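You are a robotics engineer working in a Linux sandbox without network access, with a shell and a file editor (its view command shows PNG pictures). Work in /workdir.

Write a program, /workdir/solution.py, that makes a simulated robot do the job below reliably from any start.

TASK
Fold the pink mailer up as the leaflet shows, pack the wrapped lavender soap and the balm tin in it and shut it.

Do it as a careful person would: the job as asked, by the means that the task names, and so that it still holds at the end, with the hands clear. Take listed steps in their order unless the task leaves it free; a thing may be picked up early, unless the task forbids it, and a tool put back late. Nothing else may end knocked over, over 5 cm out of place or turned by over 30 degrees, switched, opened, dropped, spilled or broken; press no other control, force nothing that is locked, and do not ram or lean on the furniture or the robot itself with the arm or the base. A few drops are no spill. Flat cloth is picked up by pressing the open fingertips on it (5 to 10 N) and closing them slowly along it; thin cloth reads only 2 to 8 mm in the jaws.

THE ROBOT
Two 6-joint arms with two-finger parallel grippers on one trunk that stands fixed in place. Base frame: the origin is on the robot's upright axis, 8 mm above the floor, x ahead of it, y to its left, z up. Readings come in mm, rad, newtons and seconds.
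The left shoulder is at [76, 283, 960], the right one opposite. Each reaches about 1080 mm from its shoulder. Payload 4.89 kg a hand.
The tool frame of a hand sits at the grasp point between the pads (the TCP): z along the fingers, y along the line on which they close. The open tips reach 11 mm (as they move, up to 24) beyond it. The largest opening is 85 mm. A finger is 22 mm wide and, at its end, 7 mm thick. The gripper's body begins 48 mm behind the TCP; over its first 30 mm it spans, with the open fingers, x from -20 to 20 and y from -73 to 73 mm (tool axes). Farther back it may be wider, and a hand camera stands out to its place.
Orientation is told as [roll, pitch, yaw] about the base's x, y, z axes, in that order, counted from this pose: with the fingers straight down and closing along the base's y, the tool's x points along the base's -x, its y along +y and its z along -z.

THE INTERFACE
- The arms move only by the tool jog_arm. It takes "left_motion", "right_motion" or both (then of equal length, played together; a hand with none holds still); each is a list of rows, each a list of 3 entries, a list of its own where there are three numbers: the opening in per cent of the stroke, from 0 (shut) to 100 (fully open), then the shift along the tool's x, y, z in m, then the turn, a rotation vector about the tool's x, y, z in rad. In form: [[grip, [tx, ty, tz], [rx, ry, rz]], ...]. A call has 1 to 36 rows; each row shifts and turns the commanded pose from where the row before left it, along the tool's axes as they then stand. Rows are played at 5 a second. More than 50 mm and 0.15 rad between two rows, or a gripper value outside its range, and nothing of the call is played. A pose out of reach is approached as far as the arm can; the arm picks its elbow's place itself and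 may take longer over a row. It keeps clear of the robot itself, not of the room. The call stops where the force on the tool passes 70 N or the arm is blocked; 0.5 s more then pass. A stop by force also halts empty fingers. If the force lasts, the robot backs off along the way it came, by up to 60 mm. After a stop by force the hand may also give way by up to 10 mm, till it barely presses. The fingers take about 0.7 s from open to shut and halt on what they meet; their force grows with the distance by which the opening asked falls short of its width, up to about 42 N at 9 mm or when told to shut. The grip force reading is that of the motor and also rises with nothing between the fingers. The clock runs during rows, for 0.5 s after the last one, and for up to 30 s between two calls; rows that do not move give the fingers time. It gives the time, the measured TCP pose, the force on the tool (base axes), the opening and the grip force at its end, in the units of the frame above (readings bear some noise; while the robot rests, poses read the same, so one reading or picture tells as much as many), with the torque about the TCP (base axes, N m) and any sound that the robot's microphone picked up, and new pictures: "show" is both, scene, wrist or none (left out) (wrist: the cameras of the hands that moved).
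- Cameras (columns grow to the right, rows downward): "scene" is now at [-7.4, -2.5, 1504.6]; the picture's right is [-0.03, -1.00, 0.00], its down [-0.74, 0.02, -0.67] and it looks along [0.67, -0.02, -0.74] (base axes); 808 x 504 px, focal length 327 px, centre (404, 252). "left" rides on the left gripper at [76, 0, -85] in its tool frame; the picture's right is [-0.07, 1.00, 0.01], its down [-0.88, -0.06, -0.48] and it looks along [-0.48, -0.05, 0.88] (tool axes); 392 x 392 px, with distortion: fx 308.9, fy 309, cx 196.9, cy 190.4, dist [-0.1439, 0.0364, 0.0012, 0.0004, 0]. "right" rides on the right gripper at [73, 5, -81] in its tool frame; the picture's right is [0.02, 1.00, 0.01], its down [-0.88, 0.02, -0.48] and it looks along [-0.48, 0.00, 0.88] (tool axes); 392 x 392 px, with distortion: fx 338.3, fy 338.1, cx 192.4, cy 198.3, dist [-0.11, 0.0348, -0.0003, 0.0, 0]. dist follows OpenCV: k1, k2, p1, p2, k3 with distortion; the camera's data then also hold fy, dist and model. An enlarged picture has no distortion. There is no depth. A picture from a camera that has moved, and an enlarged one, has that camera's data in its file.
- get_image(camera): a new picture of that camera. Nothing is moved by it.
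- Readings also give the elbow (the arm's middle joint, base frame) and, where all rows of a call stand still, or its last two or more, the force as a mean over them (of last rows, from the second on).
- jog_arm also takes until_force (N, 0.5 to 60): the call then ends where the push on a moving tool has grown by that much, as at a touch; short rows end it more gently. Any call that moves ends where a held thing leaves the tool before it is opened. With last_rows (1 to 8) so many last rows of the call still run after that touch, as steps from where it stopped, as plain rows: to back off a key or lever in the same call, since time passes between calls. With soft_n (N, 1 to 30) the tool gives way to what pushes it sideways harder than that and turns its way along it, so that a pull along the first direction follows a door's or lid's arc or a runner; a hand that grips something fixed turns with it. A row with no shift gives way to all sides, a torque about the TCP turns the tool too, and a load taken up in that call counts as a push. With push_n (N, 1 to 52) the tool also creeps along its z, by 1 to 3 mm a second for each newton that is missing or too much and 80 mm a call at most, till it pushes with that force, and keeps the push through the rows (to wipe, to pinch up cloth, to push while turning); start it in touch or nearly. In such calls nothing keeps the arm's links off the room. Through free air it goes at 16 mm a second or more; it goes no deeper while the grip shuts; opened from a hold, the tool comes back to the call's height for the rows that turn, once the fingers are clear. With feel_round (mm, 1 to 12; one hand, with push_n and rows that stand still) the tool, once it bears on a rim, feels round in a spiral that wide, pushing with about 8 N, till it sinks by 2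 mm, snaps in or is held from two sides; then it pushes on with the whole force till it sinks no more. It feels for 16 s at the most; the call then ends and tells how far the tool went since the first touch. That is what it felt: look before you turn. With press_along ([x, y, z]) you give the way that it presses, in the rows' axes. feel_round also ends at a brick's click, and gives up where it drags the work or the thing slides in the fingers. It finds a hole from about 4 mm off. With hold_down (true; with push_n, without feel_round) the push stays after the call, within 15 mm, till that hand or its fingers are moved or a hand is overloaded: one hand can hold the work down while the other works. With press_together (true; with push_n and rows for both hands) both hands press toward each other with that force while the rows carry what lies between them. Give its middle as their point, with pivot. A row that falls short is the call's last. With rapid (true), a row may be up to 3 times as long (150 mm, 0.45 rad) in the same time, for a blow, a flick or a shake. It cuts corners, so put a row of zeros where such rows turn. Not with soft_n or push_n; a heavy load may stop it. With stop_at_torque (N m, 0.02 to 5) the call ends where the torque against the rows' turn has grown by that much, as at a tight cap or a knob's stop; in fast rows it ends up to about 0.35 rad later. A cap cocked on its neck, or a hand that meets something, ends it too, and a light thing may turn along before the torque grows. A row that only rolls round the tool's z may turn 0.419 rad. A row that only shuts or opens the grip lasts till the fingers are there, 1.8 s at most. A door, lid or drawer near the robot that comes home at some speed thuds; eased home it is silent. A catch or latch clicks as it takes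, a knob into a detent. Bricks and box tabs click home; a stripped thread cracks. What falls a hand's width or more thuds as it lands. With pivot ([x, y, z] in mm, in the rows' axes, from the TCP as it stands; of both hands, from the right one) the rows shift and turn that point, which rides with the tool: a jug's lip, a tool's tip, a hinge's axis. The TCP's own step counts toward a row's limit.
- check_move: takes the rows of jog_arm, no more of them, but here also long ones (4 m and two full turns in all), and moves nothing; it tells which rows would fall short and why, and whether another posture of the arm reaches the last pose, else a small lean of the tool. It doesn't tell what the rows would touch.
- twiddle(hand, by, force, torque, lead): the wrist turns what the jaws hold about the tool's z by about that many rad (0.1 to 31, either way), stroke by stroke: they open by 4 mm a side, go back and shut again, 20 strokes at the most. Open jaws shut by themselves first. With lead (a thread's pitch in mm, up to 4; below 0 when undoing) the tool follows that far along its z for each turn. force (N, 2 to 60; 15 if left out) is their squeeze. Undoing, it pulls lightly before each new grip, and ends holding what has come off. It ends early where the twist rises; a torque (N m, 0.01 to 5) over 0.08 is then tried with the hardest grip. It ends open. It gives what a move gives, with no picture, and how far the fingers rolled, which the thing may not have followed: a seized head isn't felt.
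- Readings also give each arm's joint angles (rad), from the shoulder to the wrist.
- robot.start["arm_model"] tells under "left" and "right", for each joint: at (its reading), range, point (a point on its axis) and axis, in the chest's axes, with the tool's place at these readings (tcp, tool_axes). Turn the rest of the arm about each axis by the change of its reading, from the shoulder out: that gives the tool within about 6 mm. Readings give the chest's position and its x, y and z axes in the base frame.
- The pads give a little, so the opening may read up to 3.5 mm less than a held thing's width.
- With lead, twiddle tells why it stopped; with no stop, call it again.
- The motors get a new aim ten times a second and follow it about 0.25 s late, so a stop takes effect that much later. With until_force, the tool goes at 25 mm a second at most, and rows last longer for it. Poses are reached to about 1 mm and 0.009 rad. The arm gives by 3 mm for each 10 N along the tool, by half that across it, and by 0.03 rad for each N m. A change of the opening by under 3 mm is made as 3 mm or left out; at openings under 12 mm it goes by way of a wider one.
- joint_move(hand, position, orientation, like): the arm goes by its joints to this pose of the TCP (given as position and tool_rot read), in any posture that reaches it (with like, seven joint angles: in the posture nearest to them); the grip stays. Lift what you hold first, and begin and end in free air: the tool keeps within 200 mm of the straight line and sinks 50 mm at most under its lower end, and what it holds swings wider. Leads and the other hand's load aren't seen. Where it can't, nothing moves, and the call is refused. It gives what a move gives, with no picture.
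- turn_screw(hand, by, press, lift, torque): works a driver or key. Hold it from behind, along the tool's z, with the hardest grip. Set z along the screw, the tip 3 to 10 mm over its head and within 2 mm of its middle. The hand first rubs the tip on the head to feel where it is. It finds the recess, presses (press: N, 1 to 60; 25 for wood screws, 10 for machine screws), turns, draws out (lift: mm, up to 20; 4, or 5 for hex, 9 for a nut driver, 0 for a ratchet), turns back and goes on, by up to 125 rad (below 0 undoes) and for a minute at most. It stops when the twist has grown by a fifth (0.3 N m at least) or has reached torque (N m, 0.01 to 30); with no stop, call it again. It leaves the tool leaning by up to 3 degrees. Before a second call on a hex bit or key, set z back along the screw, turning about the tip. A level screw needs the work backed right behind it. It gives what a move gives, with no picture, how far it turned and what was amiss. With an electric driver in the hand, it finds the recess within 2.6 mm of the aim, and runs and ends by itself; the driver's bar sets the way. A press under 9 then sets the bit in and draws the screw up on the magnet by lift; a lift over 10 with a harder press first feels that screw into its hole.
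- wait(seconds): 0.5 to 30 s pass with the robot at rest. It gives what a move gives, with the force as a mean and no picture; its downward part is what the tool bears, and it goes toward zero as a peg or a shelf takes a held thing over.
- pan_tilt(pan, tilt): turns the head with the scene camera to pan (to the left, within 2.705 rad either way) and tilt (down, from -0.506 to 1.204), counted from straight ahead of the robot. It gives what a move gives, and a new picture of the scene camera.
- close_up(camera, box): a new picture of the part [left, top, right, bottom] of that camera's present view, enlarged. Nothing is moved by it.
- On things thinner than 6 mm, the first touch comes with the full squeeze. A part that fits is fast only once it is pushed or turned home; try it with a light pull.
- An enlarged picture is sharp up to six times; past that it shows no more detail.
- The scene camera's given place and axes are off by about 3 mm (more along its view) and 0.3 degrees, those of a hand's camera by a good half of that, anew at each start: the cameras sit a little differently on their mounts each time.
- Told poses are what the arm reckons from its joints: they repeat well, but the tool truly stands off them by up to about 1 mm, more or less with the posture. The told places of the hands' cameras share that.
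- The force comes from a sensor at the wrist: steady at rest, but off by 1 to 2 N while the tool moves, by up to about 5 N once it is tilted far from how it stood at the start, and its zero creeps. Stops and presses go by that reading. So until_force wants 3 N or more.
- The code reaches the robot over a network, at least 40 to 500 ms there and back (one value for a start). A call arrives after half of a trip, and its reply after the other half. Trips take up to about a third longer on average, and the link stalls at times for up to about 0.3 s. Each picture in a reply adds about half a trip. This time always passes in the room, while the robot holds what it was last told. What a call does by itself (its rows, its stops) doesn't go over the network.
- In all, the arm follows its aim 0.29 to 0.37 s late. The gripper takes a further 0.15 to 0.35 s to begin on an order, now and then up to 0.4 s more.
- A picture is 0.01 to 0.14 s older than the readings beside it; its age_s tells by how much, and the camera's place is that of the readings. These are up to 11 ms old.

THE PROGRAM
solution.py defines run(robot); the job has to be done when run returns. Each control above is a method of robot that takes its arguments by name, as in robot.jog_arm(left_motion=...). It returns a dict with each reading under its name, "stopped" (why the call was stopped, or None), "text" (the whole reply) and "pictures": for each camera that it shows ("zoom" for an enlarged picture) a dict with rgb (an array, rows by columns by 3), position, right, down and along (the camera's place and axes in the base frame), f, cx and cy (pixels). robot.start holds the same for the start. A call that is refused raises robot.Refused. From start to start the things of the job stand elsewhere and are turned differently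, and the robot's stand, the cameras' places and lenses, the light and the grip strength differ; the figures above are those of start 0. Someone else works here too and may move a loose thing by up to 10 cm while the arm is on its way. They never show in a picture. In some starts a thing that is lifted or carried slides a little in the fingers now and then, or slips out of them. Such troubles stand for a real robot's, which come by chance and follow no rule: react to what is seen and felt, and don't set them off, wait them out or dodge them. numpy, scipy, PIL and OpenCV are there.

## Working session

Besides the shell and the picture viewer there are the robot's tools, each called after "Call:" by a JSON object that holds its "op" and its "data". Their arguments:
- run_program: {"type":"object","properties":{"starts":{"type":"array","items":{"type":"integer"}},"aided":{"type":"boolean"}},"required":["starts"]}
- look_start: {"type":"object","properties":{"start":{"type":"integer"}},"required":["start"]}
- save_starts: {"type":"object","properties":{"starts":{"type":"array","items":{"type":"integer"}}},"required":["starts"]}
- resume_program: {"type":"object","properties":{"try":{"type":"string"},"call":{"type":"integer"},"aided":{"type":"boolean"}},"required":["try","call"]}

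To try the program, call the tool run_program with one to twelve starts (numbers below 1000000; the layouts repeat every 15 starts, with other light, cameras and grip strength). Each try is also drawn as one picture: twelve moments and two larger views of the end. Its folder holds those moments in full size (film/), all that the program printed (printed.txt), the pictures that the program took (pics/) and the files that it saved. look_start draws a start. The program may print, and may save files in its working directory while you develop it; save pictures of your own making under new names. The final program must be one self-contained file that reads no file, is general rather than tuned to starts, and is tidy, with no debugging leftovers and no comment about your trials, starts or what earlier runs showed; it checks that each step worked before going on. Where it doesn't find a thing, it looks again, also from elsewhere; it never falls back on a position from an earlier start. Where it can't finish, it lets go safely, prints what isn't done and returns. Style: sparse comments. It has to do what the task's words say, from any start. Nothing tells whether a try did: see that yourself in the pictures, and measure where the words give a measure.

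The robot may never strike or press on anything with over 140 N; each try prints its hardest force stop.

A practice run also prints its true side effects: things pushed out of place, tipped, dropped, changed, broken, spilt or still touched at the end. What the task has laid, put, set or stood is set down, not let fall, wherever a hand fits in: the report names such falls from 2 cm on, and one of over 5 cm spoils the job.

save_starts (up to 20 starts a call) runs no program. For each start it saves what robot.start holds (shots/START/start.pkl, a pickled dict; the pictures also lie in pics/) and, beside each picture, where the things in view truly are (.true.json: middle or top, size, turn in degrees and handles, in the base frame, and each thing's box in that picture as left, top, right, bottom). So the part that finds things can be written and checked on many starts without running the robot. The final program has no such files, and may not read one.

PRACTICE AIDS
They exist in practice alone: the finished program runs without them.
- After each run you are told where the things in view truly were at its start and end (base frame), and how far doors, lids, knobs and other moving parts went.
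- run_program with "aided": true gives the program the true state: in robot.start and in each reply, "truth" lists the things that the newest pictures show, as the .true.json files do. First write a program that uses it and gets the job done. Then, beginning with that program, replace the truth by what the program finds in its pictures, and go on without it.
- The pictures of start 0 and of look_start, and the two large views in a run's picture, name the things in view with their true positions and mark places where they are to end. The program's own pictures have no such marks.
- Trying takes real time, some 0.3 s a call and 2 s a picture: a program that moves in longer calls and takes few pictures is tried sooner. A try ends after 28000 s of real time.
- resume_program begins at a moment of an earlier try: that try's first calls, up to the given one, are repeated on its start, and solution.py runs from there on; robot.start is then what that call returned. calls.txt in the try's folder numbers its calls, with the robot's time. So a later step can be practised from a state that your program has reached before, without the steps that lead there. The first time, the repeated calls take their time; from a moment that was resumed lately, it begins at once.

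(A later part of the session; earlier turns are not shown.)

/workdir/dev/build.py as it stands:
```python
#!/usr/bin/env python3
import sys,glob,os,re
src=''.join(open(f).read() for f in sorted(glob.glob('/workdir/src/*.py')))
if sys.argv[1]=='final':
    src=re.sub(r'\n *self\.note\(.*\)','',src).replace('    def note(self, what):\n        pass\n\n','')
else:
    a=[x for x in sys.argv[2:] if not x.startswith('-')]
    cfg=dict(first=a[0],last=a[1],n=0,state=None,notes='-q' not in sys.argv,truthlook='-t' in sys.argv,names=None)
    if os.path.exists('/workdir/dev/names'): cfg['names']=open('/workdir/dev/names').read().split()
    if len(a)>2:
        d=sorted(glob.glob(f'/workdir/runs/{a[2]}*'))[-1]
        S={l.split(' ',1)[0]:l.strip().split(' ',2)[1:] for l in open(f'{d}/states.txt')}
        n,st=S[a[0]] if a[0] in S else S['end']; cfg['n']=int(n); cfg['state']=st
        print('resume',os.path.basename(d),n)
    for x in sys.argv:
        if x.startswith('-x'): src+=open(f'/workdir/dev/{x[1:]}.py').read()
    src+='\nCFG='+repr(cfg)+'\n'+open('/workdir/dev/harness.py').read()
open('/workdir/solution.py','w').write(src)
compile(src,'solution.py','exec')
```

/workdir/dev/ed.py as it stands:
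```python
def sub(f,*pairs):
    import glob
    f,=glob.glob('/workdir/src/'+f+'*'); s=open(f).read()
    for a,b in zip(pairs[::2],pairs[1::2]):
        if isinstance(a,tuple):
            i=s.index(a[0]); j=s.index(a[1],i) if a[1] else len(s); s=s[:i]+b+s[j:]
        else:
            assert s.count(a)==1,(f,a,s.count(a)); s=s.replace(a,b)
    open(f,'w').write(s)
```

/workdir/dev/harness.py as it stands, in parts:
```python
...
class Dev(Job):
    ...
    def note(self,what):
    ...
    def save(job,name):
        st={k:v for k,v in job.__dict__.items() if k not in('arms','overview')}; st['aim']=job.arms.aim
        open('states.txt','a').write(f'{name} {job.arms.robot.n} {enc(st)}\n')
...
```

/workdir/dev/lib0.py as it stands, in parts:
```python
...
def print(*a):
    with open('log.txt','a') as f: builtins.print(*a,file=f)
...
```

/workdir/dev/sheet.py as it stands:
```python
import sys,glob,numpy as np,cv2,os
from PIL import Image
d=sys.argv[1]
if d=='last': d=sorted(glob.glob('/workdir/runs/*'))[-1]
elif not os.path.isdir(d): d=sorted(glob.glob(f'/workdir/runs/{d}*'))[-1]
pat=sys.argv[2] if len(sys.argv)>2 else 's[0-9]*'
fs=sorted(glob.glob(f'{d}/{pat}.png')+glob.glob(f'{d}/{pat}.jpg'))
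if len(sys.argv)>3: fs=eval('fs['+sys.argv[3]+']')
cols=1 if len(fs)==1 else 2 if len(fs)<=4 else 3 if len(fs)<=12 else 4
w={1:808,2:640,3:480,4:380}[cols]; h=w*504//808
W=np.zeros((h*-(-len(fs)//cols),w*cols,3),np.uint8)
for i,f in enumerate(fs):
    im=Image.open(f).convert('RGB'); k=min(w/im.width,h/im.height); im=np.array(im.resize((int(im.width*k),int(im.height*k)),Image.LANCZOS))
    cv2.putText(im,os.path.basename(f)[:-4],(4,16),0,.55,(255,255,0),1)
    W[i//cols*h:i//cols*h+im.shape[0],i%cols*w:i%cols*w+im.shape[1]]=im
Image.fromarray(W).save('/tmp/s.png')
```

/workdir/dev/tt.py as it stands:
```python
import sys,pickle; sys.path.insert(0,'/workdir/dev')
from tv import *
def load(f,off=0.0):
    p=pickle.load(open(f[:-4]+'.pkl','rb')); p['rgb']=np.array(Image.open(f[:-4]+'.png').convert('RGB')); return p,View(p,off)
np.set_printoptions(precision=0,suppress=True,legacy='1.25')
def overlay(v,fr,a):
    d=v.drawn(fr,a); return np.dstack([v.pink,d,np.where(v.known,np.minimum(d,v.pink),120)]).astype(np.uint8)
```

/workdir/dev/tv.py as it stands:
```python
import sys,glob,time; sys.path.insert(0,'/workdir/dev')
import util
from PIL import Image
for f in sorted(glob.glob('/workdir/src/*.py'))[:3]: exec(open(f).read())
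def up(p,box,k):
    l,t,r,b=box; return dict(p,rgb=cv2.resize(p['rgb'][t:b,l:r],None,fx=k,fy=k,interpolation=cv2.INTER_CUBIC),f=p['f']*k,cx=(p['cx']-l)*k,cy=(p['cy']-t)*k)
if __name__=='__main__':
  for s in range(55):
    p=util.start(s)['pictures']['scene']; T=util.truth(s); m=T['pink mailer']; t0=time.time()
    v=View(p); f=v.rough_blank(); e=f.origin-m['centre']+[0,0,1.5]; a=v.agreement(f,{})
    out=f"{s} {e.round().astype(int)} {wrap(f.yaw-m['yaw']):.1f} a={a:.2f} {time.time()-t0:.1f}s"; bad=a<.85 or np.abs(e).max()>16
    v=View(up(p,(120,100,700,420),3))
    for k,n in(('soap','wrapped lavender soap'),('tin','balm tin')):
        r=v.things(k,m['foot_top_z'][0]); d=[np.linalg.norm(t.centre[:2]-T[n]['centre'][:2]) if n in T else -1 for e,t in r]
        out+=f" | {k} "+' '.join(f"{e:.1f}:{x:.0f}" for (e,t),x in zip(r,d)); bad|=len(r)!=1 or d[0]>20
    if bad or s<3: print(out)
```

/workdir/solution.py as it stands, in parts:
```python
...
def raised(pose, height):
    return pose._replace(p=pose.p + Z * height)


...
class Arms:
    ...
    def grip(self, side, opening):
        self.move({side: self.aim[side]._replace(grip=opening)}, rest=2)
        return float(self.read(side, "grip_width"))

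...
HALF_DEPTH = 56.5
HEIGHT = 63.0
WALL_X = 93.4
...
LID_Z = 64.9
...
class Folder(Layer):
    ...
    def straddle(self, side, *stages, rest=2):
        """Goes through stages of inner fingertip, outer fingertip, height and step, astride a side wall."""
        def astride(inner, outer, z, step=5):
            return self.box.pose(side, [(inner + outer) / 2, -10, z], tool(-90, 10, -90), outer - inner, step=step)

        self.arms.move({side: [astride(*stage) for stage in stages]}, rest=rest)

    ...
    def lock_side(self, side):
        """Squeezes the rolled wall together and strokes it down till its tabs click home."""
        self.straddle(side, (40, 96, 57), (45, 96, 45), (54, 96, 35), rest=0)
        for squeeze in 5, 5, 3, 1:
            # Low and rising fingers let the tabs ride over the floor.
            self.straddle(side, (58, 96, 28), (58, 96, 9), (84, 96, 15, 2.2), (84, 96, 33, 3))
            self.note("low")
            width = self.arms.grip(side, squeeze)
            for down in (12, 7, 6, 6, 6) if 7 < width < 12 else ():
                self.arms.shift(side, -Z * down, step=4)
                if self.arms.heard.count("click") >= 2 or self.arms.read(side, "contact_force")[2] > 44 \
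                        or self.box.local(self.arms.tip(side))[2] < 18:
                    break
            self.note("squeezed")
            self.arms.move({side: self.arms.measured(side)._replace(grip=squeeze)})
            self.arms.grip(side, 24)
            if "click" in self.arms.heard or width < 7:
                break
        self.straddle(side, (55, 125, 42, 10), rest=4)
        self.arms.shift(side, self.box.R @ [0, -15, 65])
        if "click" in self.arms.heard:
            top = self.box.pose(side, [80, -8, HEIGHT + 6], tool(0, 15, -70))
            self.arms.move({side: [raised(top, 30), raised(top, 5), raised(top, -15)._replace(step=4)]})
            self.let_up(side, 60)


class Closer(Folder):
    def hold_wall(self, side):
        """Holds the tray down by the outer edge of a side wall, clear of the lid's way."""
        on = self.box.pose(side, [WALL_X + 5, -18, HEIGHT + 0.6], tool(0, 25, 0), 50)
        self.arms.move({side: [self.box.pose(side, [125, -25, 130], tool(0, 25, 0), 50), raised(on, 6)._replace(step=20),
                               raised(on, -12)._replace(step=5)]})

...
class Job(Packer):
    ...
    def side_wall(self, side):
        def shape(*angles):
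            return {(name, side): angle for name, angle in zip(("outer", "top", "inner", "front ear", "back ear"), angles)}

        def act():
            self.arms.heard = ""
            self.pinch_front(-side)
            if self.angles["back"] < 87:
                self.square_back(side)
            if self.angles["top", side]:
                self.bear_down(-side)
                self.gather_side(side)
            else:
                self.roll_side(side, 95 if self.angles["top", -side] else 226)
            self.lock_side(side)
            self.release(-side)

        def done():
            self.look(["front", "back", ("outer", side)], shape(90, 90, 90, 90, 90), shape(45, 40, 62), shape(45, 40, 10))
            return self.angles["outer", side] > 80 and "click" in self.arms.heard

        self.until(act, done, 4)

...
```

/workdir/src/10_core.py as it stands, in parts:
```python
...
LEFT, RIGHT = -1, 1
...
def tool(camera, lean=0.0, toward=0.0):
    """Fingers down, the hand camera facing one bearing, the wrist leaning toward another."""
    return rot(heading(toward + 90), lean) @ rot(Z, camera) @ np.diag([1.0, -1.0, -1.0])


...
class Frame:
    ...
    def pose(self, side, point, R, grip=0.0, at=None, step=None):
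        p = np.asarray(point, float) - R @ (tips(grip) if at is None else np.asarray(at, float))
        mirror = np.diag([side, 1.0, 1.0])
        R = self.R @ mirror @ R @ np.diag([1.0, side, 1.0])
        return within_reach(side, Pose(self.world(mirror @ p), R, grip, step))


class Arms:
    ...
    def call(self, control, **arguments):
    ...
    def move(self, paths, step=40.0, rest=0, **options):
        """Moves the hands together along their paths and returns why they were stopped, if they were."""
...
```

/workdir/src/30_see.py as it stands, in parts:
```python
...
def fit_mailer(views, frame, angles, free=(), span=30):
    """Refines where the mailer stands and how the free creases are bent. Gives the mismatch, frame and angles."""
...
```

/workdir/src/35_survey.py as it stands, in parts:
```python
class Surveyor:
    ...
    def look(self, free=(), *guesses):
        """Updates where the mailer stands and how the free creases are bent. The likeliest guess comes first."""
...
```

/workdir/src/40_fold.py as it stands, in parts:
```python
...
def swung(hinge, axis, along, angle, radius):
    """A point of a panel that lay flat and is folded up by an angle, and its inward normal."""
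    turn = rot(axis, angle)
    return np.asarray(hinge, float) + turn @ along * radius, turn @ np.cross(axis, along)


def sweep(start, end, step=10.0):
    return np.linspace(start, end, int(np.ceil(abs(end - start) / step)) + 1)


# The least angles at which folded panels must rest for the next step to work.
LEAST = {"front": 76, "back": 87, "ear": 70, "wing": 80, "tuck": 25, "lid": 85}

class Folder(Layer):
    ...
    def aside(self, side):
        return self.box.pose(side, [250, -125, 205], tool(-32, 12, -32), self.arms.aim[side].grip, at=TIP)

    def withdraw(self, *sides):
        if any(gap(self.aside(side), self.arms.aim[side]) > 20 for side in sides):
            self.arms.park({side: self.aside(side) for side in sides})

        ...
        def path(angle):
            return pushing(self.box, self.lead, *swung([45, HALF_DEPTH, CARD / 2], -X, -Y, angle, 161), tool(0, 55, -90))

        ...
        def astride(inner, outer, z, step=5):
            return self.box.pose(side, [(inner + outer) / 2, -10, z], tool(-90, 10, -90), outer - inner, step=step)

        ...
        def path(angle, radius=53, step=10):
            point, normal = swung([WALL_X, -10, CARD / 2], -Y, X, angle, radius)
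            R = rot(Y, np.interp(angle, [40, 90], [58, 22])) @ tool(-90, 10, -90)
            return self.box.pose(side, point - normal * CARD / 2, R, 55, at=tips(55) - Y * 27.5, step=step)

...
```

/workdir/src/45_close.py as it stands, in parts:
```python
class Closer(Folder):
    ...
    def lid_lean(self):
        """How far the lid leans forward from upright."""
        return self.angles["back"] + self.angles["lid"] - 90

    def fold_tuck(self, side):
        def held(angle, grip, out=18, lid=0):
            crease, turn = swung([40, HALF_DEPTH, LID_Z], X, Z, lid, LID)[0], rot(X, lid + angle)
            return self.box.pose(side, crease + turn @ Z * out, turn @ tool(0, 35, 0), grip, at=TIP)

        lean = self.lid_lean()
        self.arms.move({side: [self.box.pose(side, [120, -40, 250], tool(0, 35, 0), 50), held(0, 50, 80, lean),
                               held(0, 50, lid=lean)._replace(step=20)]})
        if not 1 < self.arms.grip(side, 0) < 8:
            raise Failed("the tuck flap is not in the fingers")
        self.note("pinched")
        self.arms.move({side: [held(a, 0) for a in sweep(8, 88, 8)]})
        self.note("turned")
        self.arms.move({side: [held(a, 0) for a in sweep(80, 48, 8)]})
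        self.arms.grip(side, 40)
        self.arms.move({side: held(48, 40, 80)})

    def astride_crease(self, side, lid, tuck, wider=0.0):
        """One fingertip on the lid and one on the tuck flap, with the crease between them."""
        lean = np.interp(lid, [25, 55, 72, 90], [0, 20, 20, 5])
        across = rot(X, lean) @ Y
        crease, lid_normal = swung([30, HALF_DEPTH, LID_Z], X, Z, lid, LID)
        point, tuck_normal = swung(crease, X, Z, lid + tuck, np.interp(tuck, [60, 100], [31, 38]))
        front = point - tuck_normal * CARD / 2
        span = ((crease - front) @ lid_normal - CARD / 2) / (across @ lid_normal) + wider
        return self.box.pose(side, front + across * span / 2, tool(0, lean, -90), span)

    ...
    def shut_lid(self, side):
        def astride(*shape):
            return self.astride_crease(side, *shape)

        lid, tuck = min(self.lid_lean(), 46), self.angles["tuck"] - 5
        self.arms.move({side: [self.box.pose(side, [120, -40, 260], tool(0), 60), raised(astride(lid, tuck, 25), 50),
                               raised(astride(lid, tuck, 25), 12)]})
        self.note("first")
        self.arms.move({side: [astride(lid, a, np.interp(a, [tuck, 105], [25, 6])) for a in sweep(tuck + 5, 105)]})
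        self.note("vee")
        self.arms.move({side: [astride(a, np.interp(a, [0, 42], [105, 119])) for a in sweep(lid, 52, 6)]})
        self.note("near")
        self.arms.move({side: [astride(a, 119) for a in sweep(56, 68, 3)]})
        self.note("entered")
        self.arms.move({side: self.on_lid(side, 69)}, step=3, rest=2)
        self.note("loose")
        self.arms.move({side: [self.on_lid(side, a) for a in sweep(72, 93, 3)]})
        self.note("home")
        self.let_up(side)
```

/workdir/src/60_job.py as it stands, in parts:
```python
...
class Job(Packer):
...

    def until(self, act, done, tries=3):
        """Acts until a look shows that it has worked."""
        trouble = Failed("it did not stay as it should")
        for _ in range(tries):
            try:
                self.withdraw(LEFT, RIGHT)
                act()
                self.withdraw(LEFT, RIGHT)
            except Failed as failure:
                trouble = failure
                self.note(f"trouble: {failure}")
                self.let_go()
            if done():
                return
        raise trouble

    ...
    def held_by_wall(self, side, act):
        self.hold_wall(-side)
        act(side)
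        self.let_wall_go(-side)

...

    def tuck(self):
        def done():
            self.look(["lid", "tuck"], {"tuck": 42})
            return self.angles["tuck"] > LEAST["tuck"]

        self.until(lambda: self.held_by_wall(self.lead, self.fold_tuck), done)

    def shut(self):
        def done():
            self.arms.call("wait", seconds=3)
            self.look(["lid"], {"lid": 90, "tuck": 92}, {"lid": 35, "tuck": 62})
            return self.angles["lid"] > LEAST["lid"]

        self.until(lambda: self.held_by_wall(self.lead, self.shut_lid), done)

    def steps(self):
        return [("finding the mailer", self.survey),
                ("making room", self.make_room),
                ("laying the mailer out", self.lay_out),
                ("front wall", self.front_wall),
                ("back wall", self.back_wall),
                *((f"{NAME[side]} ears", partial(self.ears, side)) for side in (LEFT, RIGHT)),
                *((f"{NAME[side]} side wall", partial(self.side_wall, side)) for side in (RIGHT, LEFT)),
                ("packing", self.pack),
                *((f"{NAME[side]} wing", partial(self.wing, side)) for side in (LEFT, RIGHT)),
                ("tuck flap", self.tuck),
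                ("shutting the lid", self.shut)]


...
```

View /tmp/s.png

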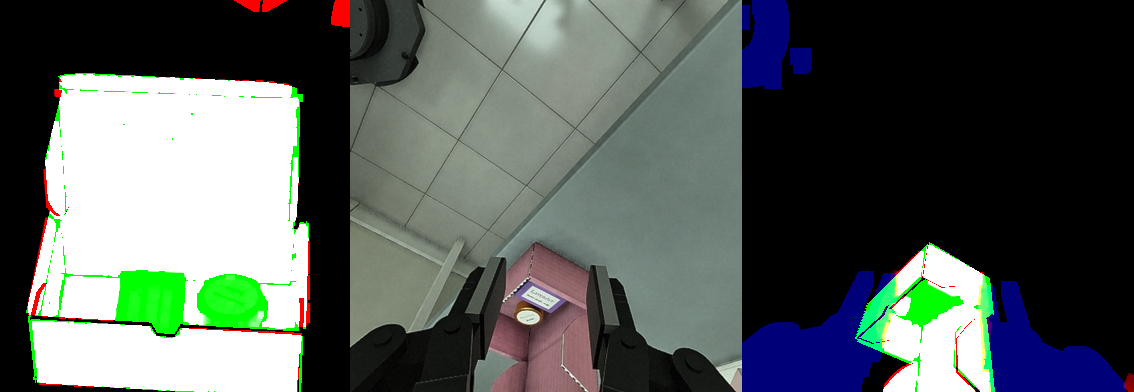

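```bash
cd /workdir && cat > /tmp/e.py <<'EOF'
import sys; sys.path.insert(0,'/workdir/dev')
from ed import sub
sub('40','tool(-32, 12, -32)','tool(-32, 30, -32)')
sub('45',('        lean = self.lid_lean()\n','        if not 1 < self.arms.grip'),'''        lean = self.lid_lean()
        start = min(self.angles["tuck"], 95 - lean)
        self.arms.move({side: [self.box.pose(side, [120, -60, 250], tool(0, 35, 0), 50), held(start, 50, 95, lean),
                               held(start, 50, lid=lean)._replace(step=20)]})
''',
'[held(a, 0) for a in sweep(8, 88, 8)]','[held(a, 0, lid=lid) for a, lid in np.linspace((start, lean), (88, 0), 12)]',
'swung(crease, X, Z, lid + tuck, np.interp(tuck, [60, 100], [31, 38]))','swung(crease, X, Z, lid + tuck, 38)',
'lid, tuck = min(self.lid_lean(), 46), self.angles["tuck"] - 5','lid, tuck = self.lid_lean(), min(self.angles["tuck"], 70)',
('        self.arms.move({side: [astride(lid, a, np','        self.note("near")'),'''        # The lid is led forward from the first, or the fingertip would slip up the flap.
        self.arms.move({side: [astride(*shape) for shape in (*np.linspace((lid + 2, tuck, 25), (18, tuck + 14, 22), 4),
                                                             *np.linspace((19, tuck + 20, 20), (28, 112, 5), 6))]})
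        self.note("vee")
        self.arms.move({side: [astride(a, np.interp(a, [28, 42], [112, 119])) for a in sweep(32, 52, 6)]})
''')
sub('40','"lid": 85}','"lid": 75}')
sub('60',('    def tuck(self)','    def steps'),'''    def tuck(self):
        def done():
            self.look(["lid", "tuck"], {"lid": 0, "tuck": 45})
            return self.angles["tuck"] > LEAST["tuck"] and self.lid_lean() < 40

        self.until(lambda: self.held_by_wall(self.lead, self.fold_tuck), done)

    def shut(self):
        def act():
            if self.lid_lean() > 40:
                self.tuck()
            self.held_by_wall(self.lead, self.shut_lid)

        def done():
            self.arms.call("wait", seconds=3)
            self.look(["lid", "tuck"], {"lid": 32, "tuck": 45}, {"lid": 90, "tuck": 100})
            return self.angles["lid"] > LEAST["lid"]

        self.until(act, done)

''')
EOF
python3 /tmp/e.py; cat > /tmp/t4.py <<'EOF'
import sys; sys.path.insert(0,'/workdir/dev')
from tt import *
for run in sys.argv[1:]:
  for d in sorted(glob.glob(f'runs/{run}*')):
    S={l.split(' ',1)[0]:l.strip().split(' ',2)[1:] for l in open(f'{d}/states.txt')}
    if 'shut' not in S: continue
    st=eval(S['shut'][1]); fs=sorted(glob.glob(d+'/s[0-9]*.png'))[-3:]
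    V=[load(f,st['camera_offset'] if 'scene' in f else 0)[1] for f in fs]
    R=[fit_mailer(V,st['box'],{**st['angles'],**g},['lid','tuck'],sp) for g,sp in(({"lid": 32, "tuck": 45},30),({"lid": 90, "tuck": 100},12))]
    print(d[5:],*(f"{c:.2f} l={a['lid']:.0f} t={a['tuck']:.0f} |" for c,_,a in R))
EOF
python3 /tmp/t4.py 045_start9 045_start10 045_start14 049 050
```

```text
045_start9 14.10 l=62 t=75 | 8.51 l=96 t=112 |
045_start10 21.16 l=62 t=75 | 17.17 l=91 t=108 |
045_start14 11.87 l=62 t=75 | 7.69 l=97 t=88 |
049_start1 12.64 l=62 t=46 | 9.26 l=101 t=99 |
049_start2 21.88 l=56 t=42 | 25.25 l=78 t=111 |
049_start3 15.10 l=62 t=75 | 10.01 l=97 t=88 |
049_start4 15.48 l=62 t=75 | 10.59 l=96 t=104 |
049_start5 16.14 l=62 t=75 | 10.78 l=95 t=88 |
050_start2 20.21 l=56 t=33 | 23.35 l=78 t=112 |
```

```bash
cd /workdir && python3 dev/build.py dev shut shut 050_start2 >/dev/null; python3 - <<'EOF'
import re
S={l.split(' ',1)[0]:l.strip().split(' ',2)[1:] for l in open('/workdir/runs/050_start2/states.txt')}
print(list(S))
EOF
cat > dev/x1.py <<'EOF'
def _x(self):
    self.withdraw(LEFT, RIGHT)
    self.look(["lid", "tuck"], {"lid": 32, "tuck": 45}, {"lid": 90, "tuck": 100})
    self.shut()
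Job.x=_x
EOF
python3 dev/build.py dev 350 x 050_start2 -x1
```

```text
['shut', '330', '332', '334', '338', '340', '342', '350']
resume 050_start2 350
```

Call:
{"op": "resume_program", "data": {"try": "050_start2", "call": 350, "aided": true}}

```text
start 2: the program ran to its end; ended at 1000 s after 122 calls; force stops 0; side effects: none; picture: runs/051_start2/film.png
truly, at the start (base frame, mm): pink mailer middle [827.0, 41.0, 742.0], turned 30.0 degrees; wrapped lavender soap middle [930.0, 285.0, 750.0], turned 39.0 degrees; pink mailer inside top [825.0, 44.0, 744.0], turned 30.0 degrees; balm tin middle [884.0, -280.0, 750.0], turned 74.0 degrees; pink mailer left front ear middle [770.0, -91.0, 742.0], turned to -0.0 degrees (shut 90.0, open 0.0); pink mailer left inner wall middle [659.0, -55.0, 742.0], turned to -0.0 degrees (shut 90.0, open 0.0); pink mailer left wall top middle [688.0, -38.0, 742.0], turned to -0.0 degrees (shut 90.0, open 0.0); pink mailer left outer wall middle [719.0, -21.0, 742.0], turned to -0.0 degrees (shut 90.0, open 0.0); pink mailer tuck flap middle [700.0, 264.0, 742.0], turned to -0.0 degrees (shut 90.0, open 0.0); pink mailer left lid wing middle [649.0, 141.0, 742.0], turned to -0.0 degrees (shut 90.0, open 0.0); pink mailer lid middle [741.0, 192.0, 742.0], turned to -0.0 degrees (shut 90.0, open 0.0); pink mailer front wall middle [871.0, -36.0, 742.0], turned to 0.0 degrees (shut 90.0, open 0.0); pink mailer left back ear middle [684.0, 59.0, 742.0], turned to 0.0 degrees (shut 90.0, open 0.0); pink mailer right lid wing middle [832.0, 245.0, 742.0], turned to 0.0 degrees (shut 90.0, open 0.0); pink mailer back wall middle [784.0, 117.0, 742.0], turned to -0.0 degrees (shut 90.0, open 0.0); pink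 mailer right back ear middle [884.0, 173.0, 742.0], turned to 0.0 degrees (shut 90.0, open 0.0)
truly, at the end (base frame, mm): pink mailer middle [834.0, 37.0, 742.0], turned -120.0 degrees; wrapped lavender soap middle [846.0, 50.0, 753.0], turned -30.0 degrees; pink mailer inside top [838.0, 35.0, 744.0], turned -120.0 degrees; balm tin middle [830.0, -10.0, 753.0], turned 35.0 degrees; pink mailer right lid wing middle [791.0, -33.0, 822.0], turned to 88.1 degrees (shut 90.0, open 0.0); pink mailer right wall top middle [789.0, -41.0, 805.0], turned to 87.6 degrees (shut 90.0, open 0.0); pink mailer left lid wing middle [874.0, 110.0, 822.0], turned to 88.1 degrees (shut 90.0, open 0.0); pink mailer left wall top middle [880.0, 115.0, 805.0], turned to 93.6 degrees (shut 90.0, open 0.0); pink mailer tuck flap middle [785.0, 66.0, 874.0], turned to 40.3 degrees (shut 90.0, open 0.0); pink mailer right outer wall middle [787.0, -43.0, 774.0], turned to 89.6 degrees (shut 90.0, open 0.0); pink mailer right inner wall middle [791.0, -37.0, 775.0], turned to 91.7 degrees (shut 90.0, open 0.0); pink mailer left outer wall middle [882.0, 118.0, 774.0], turned to 89.6 degrees (shut 90.0, open 0.0); pink mailer left inner wall middle [878.0, 112.0, 774.0], turned to 85.8 degrees (shut 90.0, open 0.0); pink mailer lid middle [845.0, 31.0, 840.0], turned to 49.6 degrees (shut 90.0, open 0.0); pink mailer front wall middle [786.0, 66.0, 773.0], turned to 90.7 degrees (shut 90.0, open 0.0); pink mailer back wall middle [883.0, 9.0, 774.0], turned to 91.0 degrees (shut 90.0, open 0.0)
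truly, parts that move: pink mailer left front ear turns from 90 (shut) to 0 (open) degrees: -0 at the start, -0 to -0 on the way, -0 at the end; pink mailer left inner wall turns from 90 (shut) to 0 (open) degrees: -0 at the start, -0 to 85.8 on the way, 85.8 at the end; pink mailer left wall top turns from 90 (shut) to 0 (open) degrees: -0 at the start, -0 to 93.7 on the way, 93.6 at the end; pink mailer left outer wall turns from 90 (shut) to 0 (open) degrees: -0 at the start, -0 to 89.6 on the way, 89.6 at the end; pink mailer tuck flap turns from 90 (shut) to 0 (open) degrees: -0 at the start, -0 to 96.7 on the way, 40.3 at the end; pink mailer left lid wing turns from 90 (shut) to 0 (open) degrees: -0 at the start, -0 to 88.9 on the way, 88.1 at the end; pink mailer lid turns from 90 (shut) to 0 (open) degrees: -0 at the start, -0 to 87 on the way, 49.6 at the end; pink mailer front wall turns from 90 (shut) to 0 (open) degrees: 0 at the start, 0 to 91.2 on the way, 90.7 at the end
```

```bash
cd /workdir && dev/l | sed -E 's/ (soap|tin)\([^ ]*//g; s/Traceback.*//'; python3 dev/build.py dev wallL wallL 049_start4 && sed -i 's/self.until(act, done, 4)/self.until(act, done, 1)/; s/for squeeze in 5, 5, 3, 1:/for squeeze in 5,:/' solution.py
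```

```text
051_start2
=x 351 355 look [85,81,78][107,101]: l=56 t=34 lw=85 lo=90 rw=88 ro=90 | m(1,-3,0)y0 llw=88 l=52 rlw=88 tf=40 358 pinched: l(-39,-52,127)F(2,-5,6)g2.8 r(99,-18,63)F(1,-3,22)g51.6 | m(1,-3,0)y0 l=56 tf=34 360 turned: l(-40,39,175)F(1,-4,5)g2.8 r(99,-18,63)F(1,-3,22)g51.6 |bw=88 llw=86 l=4 tf=87 372 look [85,82,82][165]: l=20 t=37 | m(-1,-3,0)y-1 l=19 tf=40 374 first: l(-30,11,203)F(0,0,0)g50.4 r(98,-17,63)F(2,-2,22)g51.1 | m(-1,-3,0)y-1 376 vee: l(-31,0,138)F(-1,-5,5)g47.6 r(98,-17,63)F(1,-1,21)g51.1 |l=43 tf=96 378 near: l(-33,-19,104)F(-5,-5,4)g42.4 r(98,-15,62)F(2,2,18)g51.1 | m(0,5,0)y-5 llw=88 l=67 tf=92 382 entered: l(-31,-17,77)F(-5,-4,2)g53.6 r(98,-13,62)F(1,6,20)g52.0 | m(2,13,0)y-8 l=81 tf=73 384 loose: l(-29,-46,85)F(-1,0,1)g59.2 r(98,-13,62)F(1,5,21)g51.6 | m(2,12,0)y-8 l=71 tf=52 386 home: l(-29,-52,64)F(-1,1,12)g60.4 r(98,-13,62)F(1,6,20)g51.6 | m(2,11,0)y-8 l=87 tf=39 397 look [85,81,81][113,172]: l=54 t=35 |l=51 401 pinched: l(-40,-50,130)F(3,-4,5)g2.8 r(98,-18,63)F(1,-2,20)g50.4 |l=54 tf=36 403 turned: l(-39,38,176)F(2,-4,3)g2.8 r(98,-17,63)F(1,-2,21)g50.4 |llw=86 l=3 tf=87 413 look [85,82,82][159]: l=20 t=38 | m(0,-3,0)y-0 l=20 tf=40 415 first: l(-31,12,202)F(-1,0,0)g50.4 r(97,-18,63)F(1,-2,20)g50.4 | m(0,-3,0)y-0 417 vee: l(-31,1,136)F(-2,-4,4)g46.8 r(98,-16,62)F(2,2,17)g50.4 | m(1,5,0)y-4 l=47 tf=82 419 near: l(-32,-18,103)F(-5,-4,4)g42.8 r(98,-15,62)F(3,3,17)g50.4 | m(1,6,0)y-5 llw=88 l=70 tf=88 421 entered: l(-32,-18,78)F(-3,-3,3)g54.8 r(99,-15,62)F(4,4,16)g50.8 | m(1,10,0)y-7 l=83 tf=71 423 loose: l(-30,-47,86)F(-1,0,2)g60.8 r(98,-15,61)F(2,4,16)g51.1 | m(1,9,0)y-7 l=70 tf=54 425 home: l(-30,-53,64)F(-1,0,11)g61.6 r(98,-15,61)F(2,4,15)g50.8 | m(1,9,0)y-7 l=87 tf=41 435 look [85,80,80][115,166]: l=54 t=34 | m(1,-3,0)y-0 l=50 439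 pinched: l(-39,-51,131)F(2,-4,5)g2.8 r(98,-17,63)F(1,-1,21)g50.4 | m(1,-3,0)y-0 l=54 tf=35 441 turned: l(-39,37,175)F(4,-4,4)g2.8 r(98,-17,63)F(1,-1,21)g50.8 |bw=88 llw=86 l=3 tf=87 451 look [86,82,80][157]: l=20 t=38 | m(0,-3,0)y-0 l=20 tf=40 453 first: l(-30,12,200)F(0,0,0)g50.0 r(97,-17,63)F(2,-3,20)g50.8 | m(0,-3,0)y-0 455 vee: l(-30,0,137)F(-3,-5,6)g47.6 r(97,-16,63)F(2,-1,19)g50.4 |l=45 tf=97 457 near: l(-32,-19,103)F(-4,-5,3)g42.0 r(98,-14,62)F(2,3,18)g50.8 | m(1,5,0)y-4 llw=88 l=68 tf=91 459 entered: l(-32,-19,79)F(-5,-5,5)g54.0 r(98,-14,62)F(3,4,17)g50.8 | m(2,9,0)y-7 l=81 tf=77 461 loose: l(-30,-47,85)F(-1,1,1)g59.6 r(98,-14,62)F(2,3,17)g50.8 | m(1,8,0)y-6 l=70 tf=54 463 home: l(-30,-53,64)F(-1,1,12)g60.8 r(98,-14,62)F(2,4,16)g50.8 | m(1,8,0)y-6 l=87 tf=40 472 look [85,81,82][114,160]: l=52 t=39 |l=50 
== done t=998 real=331 
resume 049_start4 199
```

Call:
{"op": "resume_program", "data": {"try": "049_start4", "call": 199, "aided": true}}

```text
start 4: the program ran to its end; ended at 465 s after 28 calls; force stops 0; side effects: none; picture: runs/052_start4/film.png
truly, at the start (base frame, mm): pink mailer middle [773.0, 40.0, 750.0], turned -129.0 degrees; wrapped lavender soap middle [978.0, 254.0, 759.0], turned 159.0 degrees; pink mailer inside top [776.0, 38.0, 752.0], turned -129.0 degrees; balm tin middle [767.0, -295.0, 757.0], turned 25.0 degrees; pink mailer front wall middle [705.0, 95.0, 750.0], turned to 0.0 degrees (shut 90.0, open 0.0); pink mailer right front ear middle [633.0, 5.0, 750.0], turned to -0.0 degrees (shut 90.0, open 0.0); pink mailer left front ear middle [778.0, 184.0, 750.0], turned to -0.0 degrees (shut 90.0, open 0.0); pink mailer right inner wall middle [651.0, -111.0, 750.0], turned to 0.0 degrees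 (shut 90.0, open 0.0); pink mailer right outer wall middle [695.0, -57.0, 750.0], turned to -0.0 degrees (shut 90.0, open 0.0); pink mailer right wall top middle [673.0, -84.0, 750.0], turned to 0.0 degrees (shut 90.0, open 0.0); pink mailer left outer wall middle [851.0, 138.0, 750.0], turned to -0.0 degrees (shut 90.0, open 0.0); pink mailer left wall top middle [873.0, 165.0, 750.0], turned to 0.0 degrees (shut 90.0, open 0.0)
truly, at the end (base frame, mm): pink mailer middle [722.0, -13.0, 750.0], turned -99.0 degrees; wrapped lavender soap middle [981.0, 280.0, 759.0], turned 172.0 degrees; pink mailer inside top [726.0, -14.0, 752.0], turned -99.0 degrees; balm tin middle [821.0, -314.0, 757.0], turned 23.0 degrees; pink mailer left wall top middle [742.0, 116.0, 803.0], turned to 58.8 degrees (shut 90.0, open 0.0); pink mailer left inner wall middle [738.0, 90.0, 824.0], turned to 34.2 degrees (shut 90.0, open 0.0); pink mailer left lid wing middle [801.0, 81.0, 868.0], turned to 0.0 degrees (shut 90.0, open 0.0); pink mailer right wall top middle [708.0, -102.0, 813.0], turned to 87.5 degrees (shut 90.0, open 0.0); pink mailer right lid wing middle [767.0, -127.0, 868.0], turned to 1.4 degrees (shut 90.0, open 0.0); pink mailer left front ear middle [705.0, 82.0, 780.0], turned to 87.3 degrees (shut 90.0, open 0.0); pink mailer right front ear middle [676.0, -97.0, 780.0], turned to 89.5 degrees (shut 90.0, open 0.0); pink mailer left outer wall middle [740.0, 98.0, 775.0], turned to 51.7 degrees (shut 90.0, open 0.0); pink mailer right outer wall middle [707.0, -106.0, 782.0], turned to 89.6 degrees (shut 90.0, open 0.0); pink mailer right inner wall middle [708.0, -98.0, 783.0], turned to 91.9 degrees (shut 90.0, open 0.0); pink mailer left back ear middle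 [768.0, 73.0, 781.0], turned to 85.3 degrees (shut 90.0, open 0.0); pink mailer right back ear middle [740.0, -107.0, 781.0], turned to 89.5 degrees (shut 90.0, open 0.0)
truly, parts that move: pink mailer front wall turns from 90 (shut) to 0 (open) degrees: 0 at the start, 0 to 161.8 on the way, 89.8 at the end; pink mailer right front ear turns from 90 (shut) to 0 (open) degrees: -0 at the start, -78.9 to 156.7 on the way, 89.5 at the end; pink mailer left front ear turns from 90 (shut) to 0 (open) degrees: -0 at the start, -78.9 to 158.7 on the way, 87.3 at the end; pink mailer right inner wall turns from 90 (shut) to 0 (open) degrees: 0 at the start, 0 to 101.9 on the way, 91.9 at the end; pink mailer right outer wall turns from 90 (shut) to 0 (open) degrees: -0 at the start, -0 to 90.4 on the way, 89.6 at the end; pink mailer right wall top turns from 90 (shut) to 0 (open) degrees: 0 at the start, 0 to 98.1 on the way, 87.5 at the end; pink mailer left outer wall turns from 90 (shut) to 0 (open) degrees: -0 at the start, -0.5 to 90.6 on the way, 51.7 at the end; pink mailer left wall top turns from 90 (shut) to 0 (open) degrees: 0 at the start, -0.3 to 99.1 on the way, 58.8 at the end
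```

```bash
cd /workdir && dev/l | sed -E 's/ (soap|tin)\([^ ]*//g; s/Traceback.*//'; python3 dev/sheet.py last
```

```text
052_start4
=wallL 200 209 over: l(-43,-12,63)F(0,1,1) |liw=10 l=-3 213 low: l(-95,-11,40)F(-11,1,5)g52.5 |liw=58 lwt=99 215 s l(-95,-11,40)F(-11,1,5)g52.5 | 227 look [93,92,79][92,102,175]: f=89 b=89 l=-4 lfe=89 lbe=86 lo=53 lt=40 li=62 ro=92 | m(-3,0,0)y0 lbe=85 lfe=87 liw=34 low=52 lwt=59 
== done t=464 real=115 
```

View /tmp/s.png

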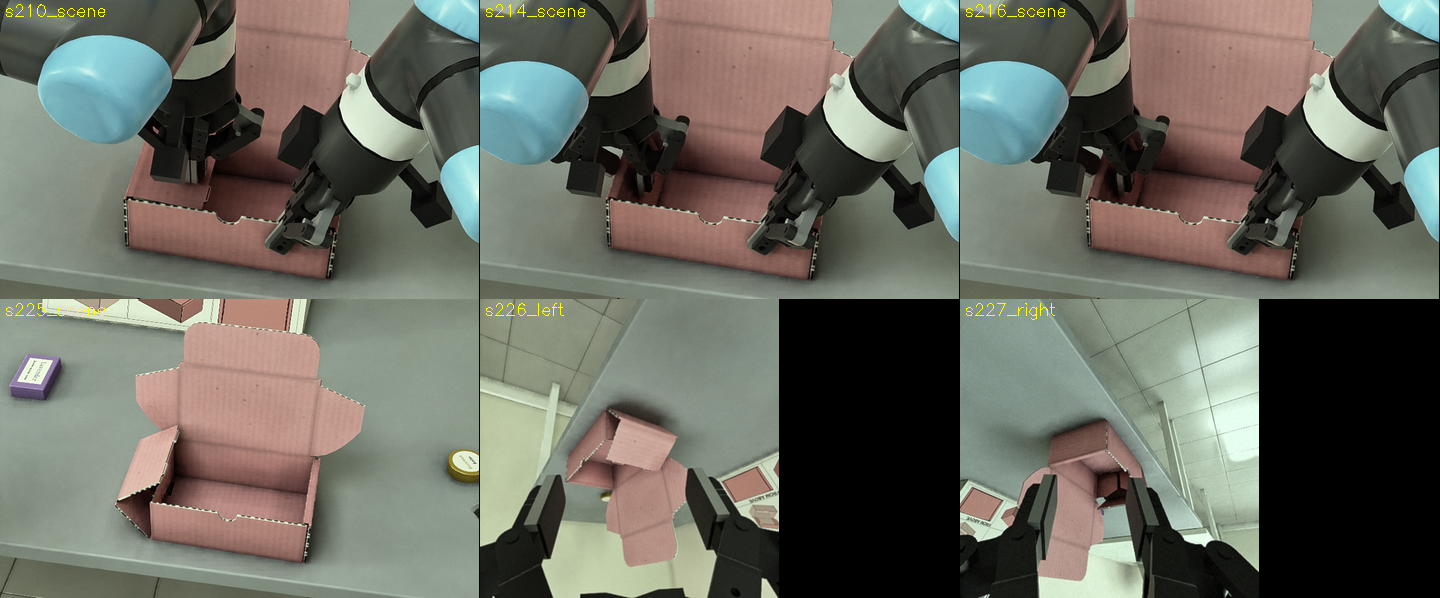

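```bash
cd /workdir && python3 -c "
from PIL import Image
a=Image.open('runs/052_start4/s214_scene.png').crop((150,100,420,440)).resize((540,680))
b=Image.open('runs/047_start12/s195_scene.png').crop((180,100,450,440)).resize((540,680))
c=Image.new('RGB',(1080,680)); c.paste(a,(0,0)); c.paste(b,(540,0)); c.point(lambda v:255*(v/255)**0.55).resize((864,544)).save('/tmp/s.png')"
```

```text
(no output)
```

View /tmp/s.png

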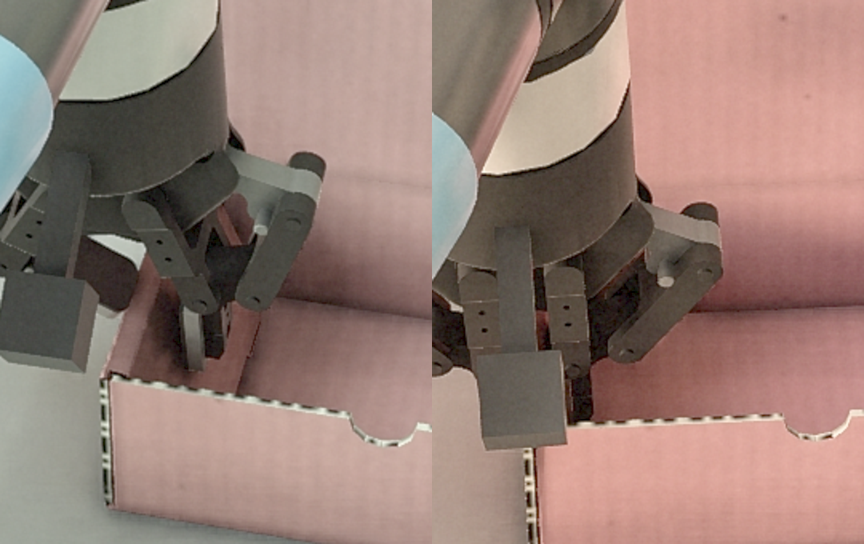

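```bash
cd /workdir && cat > /tmp/e.py <<'EOF'
import sys; sys.path.insert(0,'/workdir/dev')
from ed import sub
sub('40','sweep(10, 100)]}, step=12)','sweep(10, 86)]}, step=12)','self.straddle(side, (46, 116, 58), rest=3)','self.straddle(side, (46, 112, 73), (46, 112, 73), (46, 112, 73), (44, 110, 60), rest=0)')
sub('45','''    def hold_wall(self, side):''','''    def hold_wall(self, side):''',
('        on = self.box.pose(side, [WALL_X + 5','    def let_wall_go'),'''        opening = 78 if self.angles["wing", side] > 60 else 50
        on = self.box.pose(side, [WALL_X + 5, opening / 2 - 43, HEIGHT + 0.6], tool(0, 25, 0), opening)
        self.arms.move({side: [self.box.pose(side, [135, -25, 130], tool(0, 25, 0), opening),
                               raised(on, 6)._replace(step=20), raised(on, -14)._replace(step=5)]})

''',
'swung([40, HALF_DEPTH, LID_Z]','swung([18, HALF_DEPTH, LID_Z]',
('        self.arms.move({side: [held(a, 0, lid=lid)','    def astride_crease'),'''        self.arms.move({side: [held(a, 0, lid=lid) for a, lid in np.linspace((start, lean), (110, -22), 14)]})
        self.note("turned")
        self.arms.move({side: [held(a, 0, lid=lid) for a, lid in np.linspace((110, -22), (58, -5), 7)]})
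        self.arms.grip(side, 40)
        self.arms.move({side: held(58, 40, 80, -5)})

''',
('        self.arms.move({side: [astride(*shape) for','        self.note("near")'),'''        shapes = [(lid + 2, tuck, 25), (lid + 20, tuck + 16, 20), (lid + 30, 114, 5), (52, 119, 0)]
        self.arms.move({side: [astride(*shape) for a, b in zip(shapes, shapes[1:]) for shape in np.linspace(a, b, 5)]})
''')
sub('60','{"lid": 0, "tuck": 45}','{"lid": -4, "tuck": 56}','self.lid_lean() < 40','self.lid_lean() < 25','self.lid_lean() > 40','self.lid_lean() > 25')
sub('40','"tuck": 25','"tuck": 38')
EOF
python3 /tmp/e.py; echo turned near entered home > dev/names; python3 dev/build.py dev 350 x 050_start2 -x1 -q && sed -i 's/def until(self, act, done, tries=3)/def until(self, act, done, tries=1)/' solution.py
```

```text
resume 050_start2 350
```

Call:
{"op": "resume_program", "data": {"try": "050_start2", "call": 350, "aided": true}}

```text
start 2: the program ran to its end; ended at 858 s after 40 calls; force stops 0; side effects: none; picture: runs/053_start2/film.png
truly, at the start (base frame, mm): pink mailer middle [827.0, 41.0, 742.0], turned 30.0 degrees; wrapped lavender soap middle [930.0, 285.0, 750.0], turned 39.0 degrees; pink mailer inside top [825.0, 44.0, 744.0], turned 30.0 degrees; balm tin middle [884.0, -280.0, 750.0], turned 74.0 degrees; pink mailer left front ear middle [770.0, -91.0, 742.0], turned to -0.0 degrees (shut 90.0, open 0.0); pink mailer left inner wall middle [659.0, -55.0, 742.0], turned to -0.0 degrees (shut 90.0, open 0.0); pink mailer left wall top middle [688.0, -38.0, 742.0], turned to -0.0 degrees (shut 90.0, open 0.0); pink mailer left outer wall middle [719.0, -21.0, 742.0], turned to -0.0 degrees (shut 90.0, open 0.0); pink mailer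 tuck flap middle [700.0, 264.0, 742.0], turned to -0.0 degrees (shut 90.0, open 0.0); pink mailer left lid wing middle [649.0, 141.0, 742.0], turned to -0.0 degrees (shut 90.0, open 0.0); pink mailer lid middle [741.0, 192.0, 742.0], turned to -0.0 degrees (shut 90.0, open 0.0); pink mailer front wall middle [871.0, -36.0, 742.0], turned to 0.0 degrees (shut 90.0, open 0.0); pink mailer left back ear middle [684.0, 59.0, 742.0], turned to 0.0 degrees (shut 90.0, open 0.0); pink mailer right lid wing middle [832.0, 245.0, 742.0], turned to 0.0 degrees (shut 90.0, open 0.0); pink mailer back wall middle [784.0, 117.0, 742.0], turned to -0.0 degrees (shut 90.0, open 0.0); pink mailer right back ear middle [884.0, 173.0, 742.0], turned to 0.0 degrees (shut 90.0, open 0.0)
truly, at the end (base frame, mm): pink mailer middle [796.0, 49.0, 742.0], turned -99.0 degrees; wrapped lavender soap middle [806.0, 65.0, 753.0], turned -9.0 degrees; pink mailer inside top [800.0, 49.0, 744.0], turned -99.0 degrees; balm tin middle [810.0, 5.0, 753.0], turned 56.0 degrees; pink mailer left wall top middle [810.0, 138.0, 805.0], turned to 93.6 degrees (shut 90.0, open 0.0); pink mailer right wall top middle [782.0, -40.0, 805.0], turned to 87.6 degrees (shut 90.0, open 0.0); pink mailer left outer wall middle [811.0, 142.0, 774.0], turned to 89.6 degrees (shut 90.0, open 0.0); pink mailer right outer wall middle [782.0, -43.0, 774.0], turned to 89.6 degrees (shut 90.0, open 0.0); pink mailer left lid wing middle [810.0, 131.0, 781.0], turned to 89.0 degrees (shut 90.0, open 0.0); pink mailer right lid wing middle [784.0, -32.0, 781.0], turned to 89.0 degrees (shut 90.0, open 0.0); pink mailer left inner wall middle [810.0, 135.0, 774.0], turned to 85.7 degrees (shut 90.0, open 0.0); pink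 mailer right inner wall middle [783.0, -36.0, 775.0], turned to 91.7 degrees (shut 90.0, open 0.0); pink mailer front wall middle [740.0, 58.0, 773.0], turned to 89.4 degrees (shut 90.0, open 0.0); pink mailer tuck flap middle [743.0, 58.0, 774.0], turned to 89.2 degrees (shut 90.0, open 0.0); pink mailer lid middle [797.0, 49.0, 804.0], turned to 90.4 degrees (shut 90.0, open 0.0); pink mailer back wall middle [851.0, 41.0, 774.0], turned to 91.0 degrees (shut 90.0, open 0.0)
truly, parts that move: pink mailer left front ear turns from 90 (shut) to 0 (open) degrees: -0 at the start, -0 to -0 on the way, -0 at the end; pink mailer left inner wall turns from 90 (shut) to 0 (open) degrees: -0 at the start, -0 to 85.7 on the way, 85.7 at the end; pink mailer left wall top turns from 90 (shut) to 0 (open) degrees: -0 at the start, -0 to 93.7 on the way, 93.6 at the end; pink mailer left outer wall turns from 90 (shut) to 0 (open) degrees: -0 at the start, -0 to 89.6 on the way, 89.6 at the end; pink mailer tuck flap turns from 90 (shut) to 0 (open) degrees: -0 at the start, -0 to 119.5 on the way, 89.2 at the end; pink mailer left lid wing turns from 90 (shut) to 0 (open) degrees: -0 at the start, -0 to 89 on the way, 89 at the end; pink mailer lid turns from 90 (shut) to 0 (open) degrees: -0 at the start, -18.4 to 90.4 on the way, 90.4 at the end; pink mailer front wall turns from 90 (shut) to 0 (open) degrees: 0 at the start, 0 to 90.8 on the way, 89.4 at the end
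```

```bash
cd /workdir && dev/l | sed -E 's/ (soap|tin)\([^ ]*//g; s/Traceback.*//'; python3 dev/build.py dev wallL wallL 049_start4 -q
```

```text
053_start2
=x 351 355 look [85,80,79][107,101]: l=56 t=33 lw=85 lo=90 rw=88 ro=90 |llw=88 l=52 rlw=88 tf=40 359 turned: l(-18,79,169)F(-1,-4,6)g2.8 r(98,-4,62)F(1,-2,26)g80.4 |bw=88 llw=86 l=-18 tf=108 371 look [87,81,84][213]: l=4 t=48 | m(0,-4,0)y0 l=-2 tf=58 374 near: l(-31,-18,103)F(0,-2,3)g43.2 r(98,-4,63)F(1,-4,24)g80.4 | m(0,-4,0)y0 llw=88 l=51 tf=120 376 entered: l(-31,-19,78)F(0,-4,3)g54.5 r(98,-3,63)F(0,-3,24)g80.4 | m(0,-3,0)y0 l=67 379 home: l(-31,-55,60)F(0,-1,3)g61.6 r(98,-4,63)F(0,-4,24)g80.4 | m(0,-4,0)y0 l=90 tf=89 389 look [92,86,90][81,220]: l=95 t=88 |
== done t=858 real=114 
resume 049_start4 199
```

Call:
{"op": "resume_program", "data": {"try": "049_start4", "call": 199, "aided": true}}

```text
start 4: the program ran to its end; ended at 476 s after 37 calls; force stops 0; side effects: none; picture: runs/054_start4/film.png
truly, at the start (base frame, mm): pink mailer middle [773.0, 40.0, 750.0], turned -129.0 degrees; wrapped lavender soap middle [978.0, 254.0, 759.0], turned 159.0 degrees; pink mailer inside top [776.0, 38.0, 752.0], turned -129.0 degrees; balm tin middle [767.0, -295.0, 757.0], turned 25.0 degrees; pink mailer front wall middle [705.0, 95.0, 750.0], turned to 0.0 degrees (shut 90.0, open 0.0); pink mailer right front ear middle [633.0, 5.0, 750.0], turned to -0.0 degrees (shut 90.0, open 0.0); pink mailer left front ear middle [778.0, 184.0, 750.0], turned to -0.0 degrees (shut 90.0, open 0.0); pink mailer right inner wall middle [651.0, -111.0, 750.0], turned to 0.0 degrees (shut 90.0, open 0.0); pink mailer right outer wall middle [695.0, -57.0, 750.0], turned to -0.0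 degrees (shut 90.0, open 0.0); pink mailer right wall top middle [673.0, -84.0, 750.0], turned to 0.0 degrees (shut 90.0, open 0.0); pink mailer left outer wall middle [851.0, 138.0, 750.0], turned to -0.0 degrees (shut 90.0, open 0.0); pink mailer left wall top middle [873.0, 165.0, 750.0], turned to 0.0 degrees (shut 90.0, open 0.0)
truly, at the end (base frame, mm): pink mailer middle [721.0, -12.0, 750.0], turned -99.0 degrees; wrapped lavender soap middle [981.0, 280.0, 759.0], turned 172.0 degrees; pink mailer inside top [725.0, -12.0, 752.0], turned -99.0 degrees; balm tin middle [821.0, -314.0, 757.0], turned 23.0 degrees; pink mailer left lid wing middle [797.0, 83.0, 868.0], turned to 0.0 degrees (shut 90.0, open 0.0); pink mailer left wall top middle [734.0, 77.0, 813.0], turned to 93.7 degrees (shut 90.0, open 0.0); pink mailer right lid wing middle [765.0, -125.0, 868.0], turned to 1.3 degrees (shut 90.0, open 0.0); pink mailer right wall top middle [708.0, -101.0, 813.0], turned to 87.5 degrees (shut 90.0, open 0.0); pink mailer left front ear middle [703.0, 82.0, 780.0], turned to 89.5 degrees (shut 90.0, open 0.0); pink mailer left outer wall middle [735.0, 81.0, 782.0], turned to 89.6 degrees (shut 90.0, open 0.0); pink mailer right outer wall middle [707.0, -104.0, 782.0], turned to 89.6 degrees (shut 90.0, open 0.0); pink mailer left inner wall middle [734.0, 74.0, 782.0], turned to 85.7 degrees (shut 90.0, open 0.0); pink mailer right inner wall middle [708.0, -97.0, 783.0], turned to 91.9 degrees (shut 90.0, open 0.0); pink mailer left back ear middle [766.0, 73.0, 781.0], turned to 89.5 degrees (shut 90.0, open 0.0); pink mailer right back ear middle [739.0, -106.0, 781.0], turned to 89.5 degrees (shut 90.0, open 0.0); pink mailer tuck flap middle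 [787.0, -22.0, 951.0], turned to -0.0 degrees (shut 90.0, open 0.0)
truly, parts that move: pink mailer front wall turns from 90 (shut) to 0 (open) degrees: 0 at the start, 0 to 91.2 on the way, 89.8 at the end; pink mailer right front ear turns from 90 (shut) to 0 (open) degrees: -0 at the start, -0 to 89.5 on the way, 89.5 at the end; pink mailer left front ear turns from 90 (shut) to 0 (open) degrees: -0 at the start, -0 to 90 on the way, 89.5 at the end; pink mailer right inner wall turns from 90 (shut) to 0 (open) degrees: 0 at the start, 0 to 91.9 on the way, 91.9 at the end; pink mailer right outer wall turns from 90 (shut) to 0 (open) degrees: -0 at the start, -0 to 89.6 on the way, 89.6 at the end; pink mailer right wall top turns from 90 (shut) to 0 (open) degrees: 0 at the start, 0 to 87.5 on the way, 87.5 at the end; pink mailer left outer wall turns from 90 (shut) to 0 (open) degrees: -0 at the start, -0 to 90.4 on the way, 89.6 at the end; pink mailer left wall top turns from 90 (shut) to 0 (open) degrees: 0 at the start, 0 to 99.4 on the way, 93.7 at the end
```

```bash
cd /workdir && dev/l | sed -E 's/ (soap|tin)\([^ ]*//g; s/Traceback.*//'
```

```text
054_start4
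=wallL 200 217 s l(-92,-10,15)F(-6,1,0)g9.6 #220 click,click 222 s l(-92,-10,31)F(-5,-1,17)g9.6 235 look [93,84,83][124,130,206]: f=89 b=91 l=-4 lo=89 ro=92 | m(-3,-1,0)y-0
== done t=476 real=137 
```

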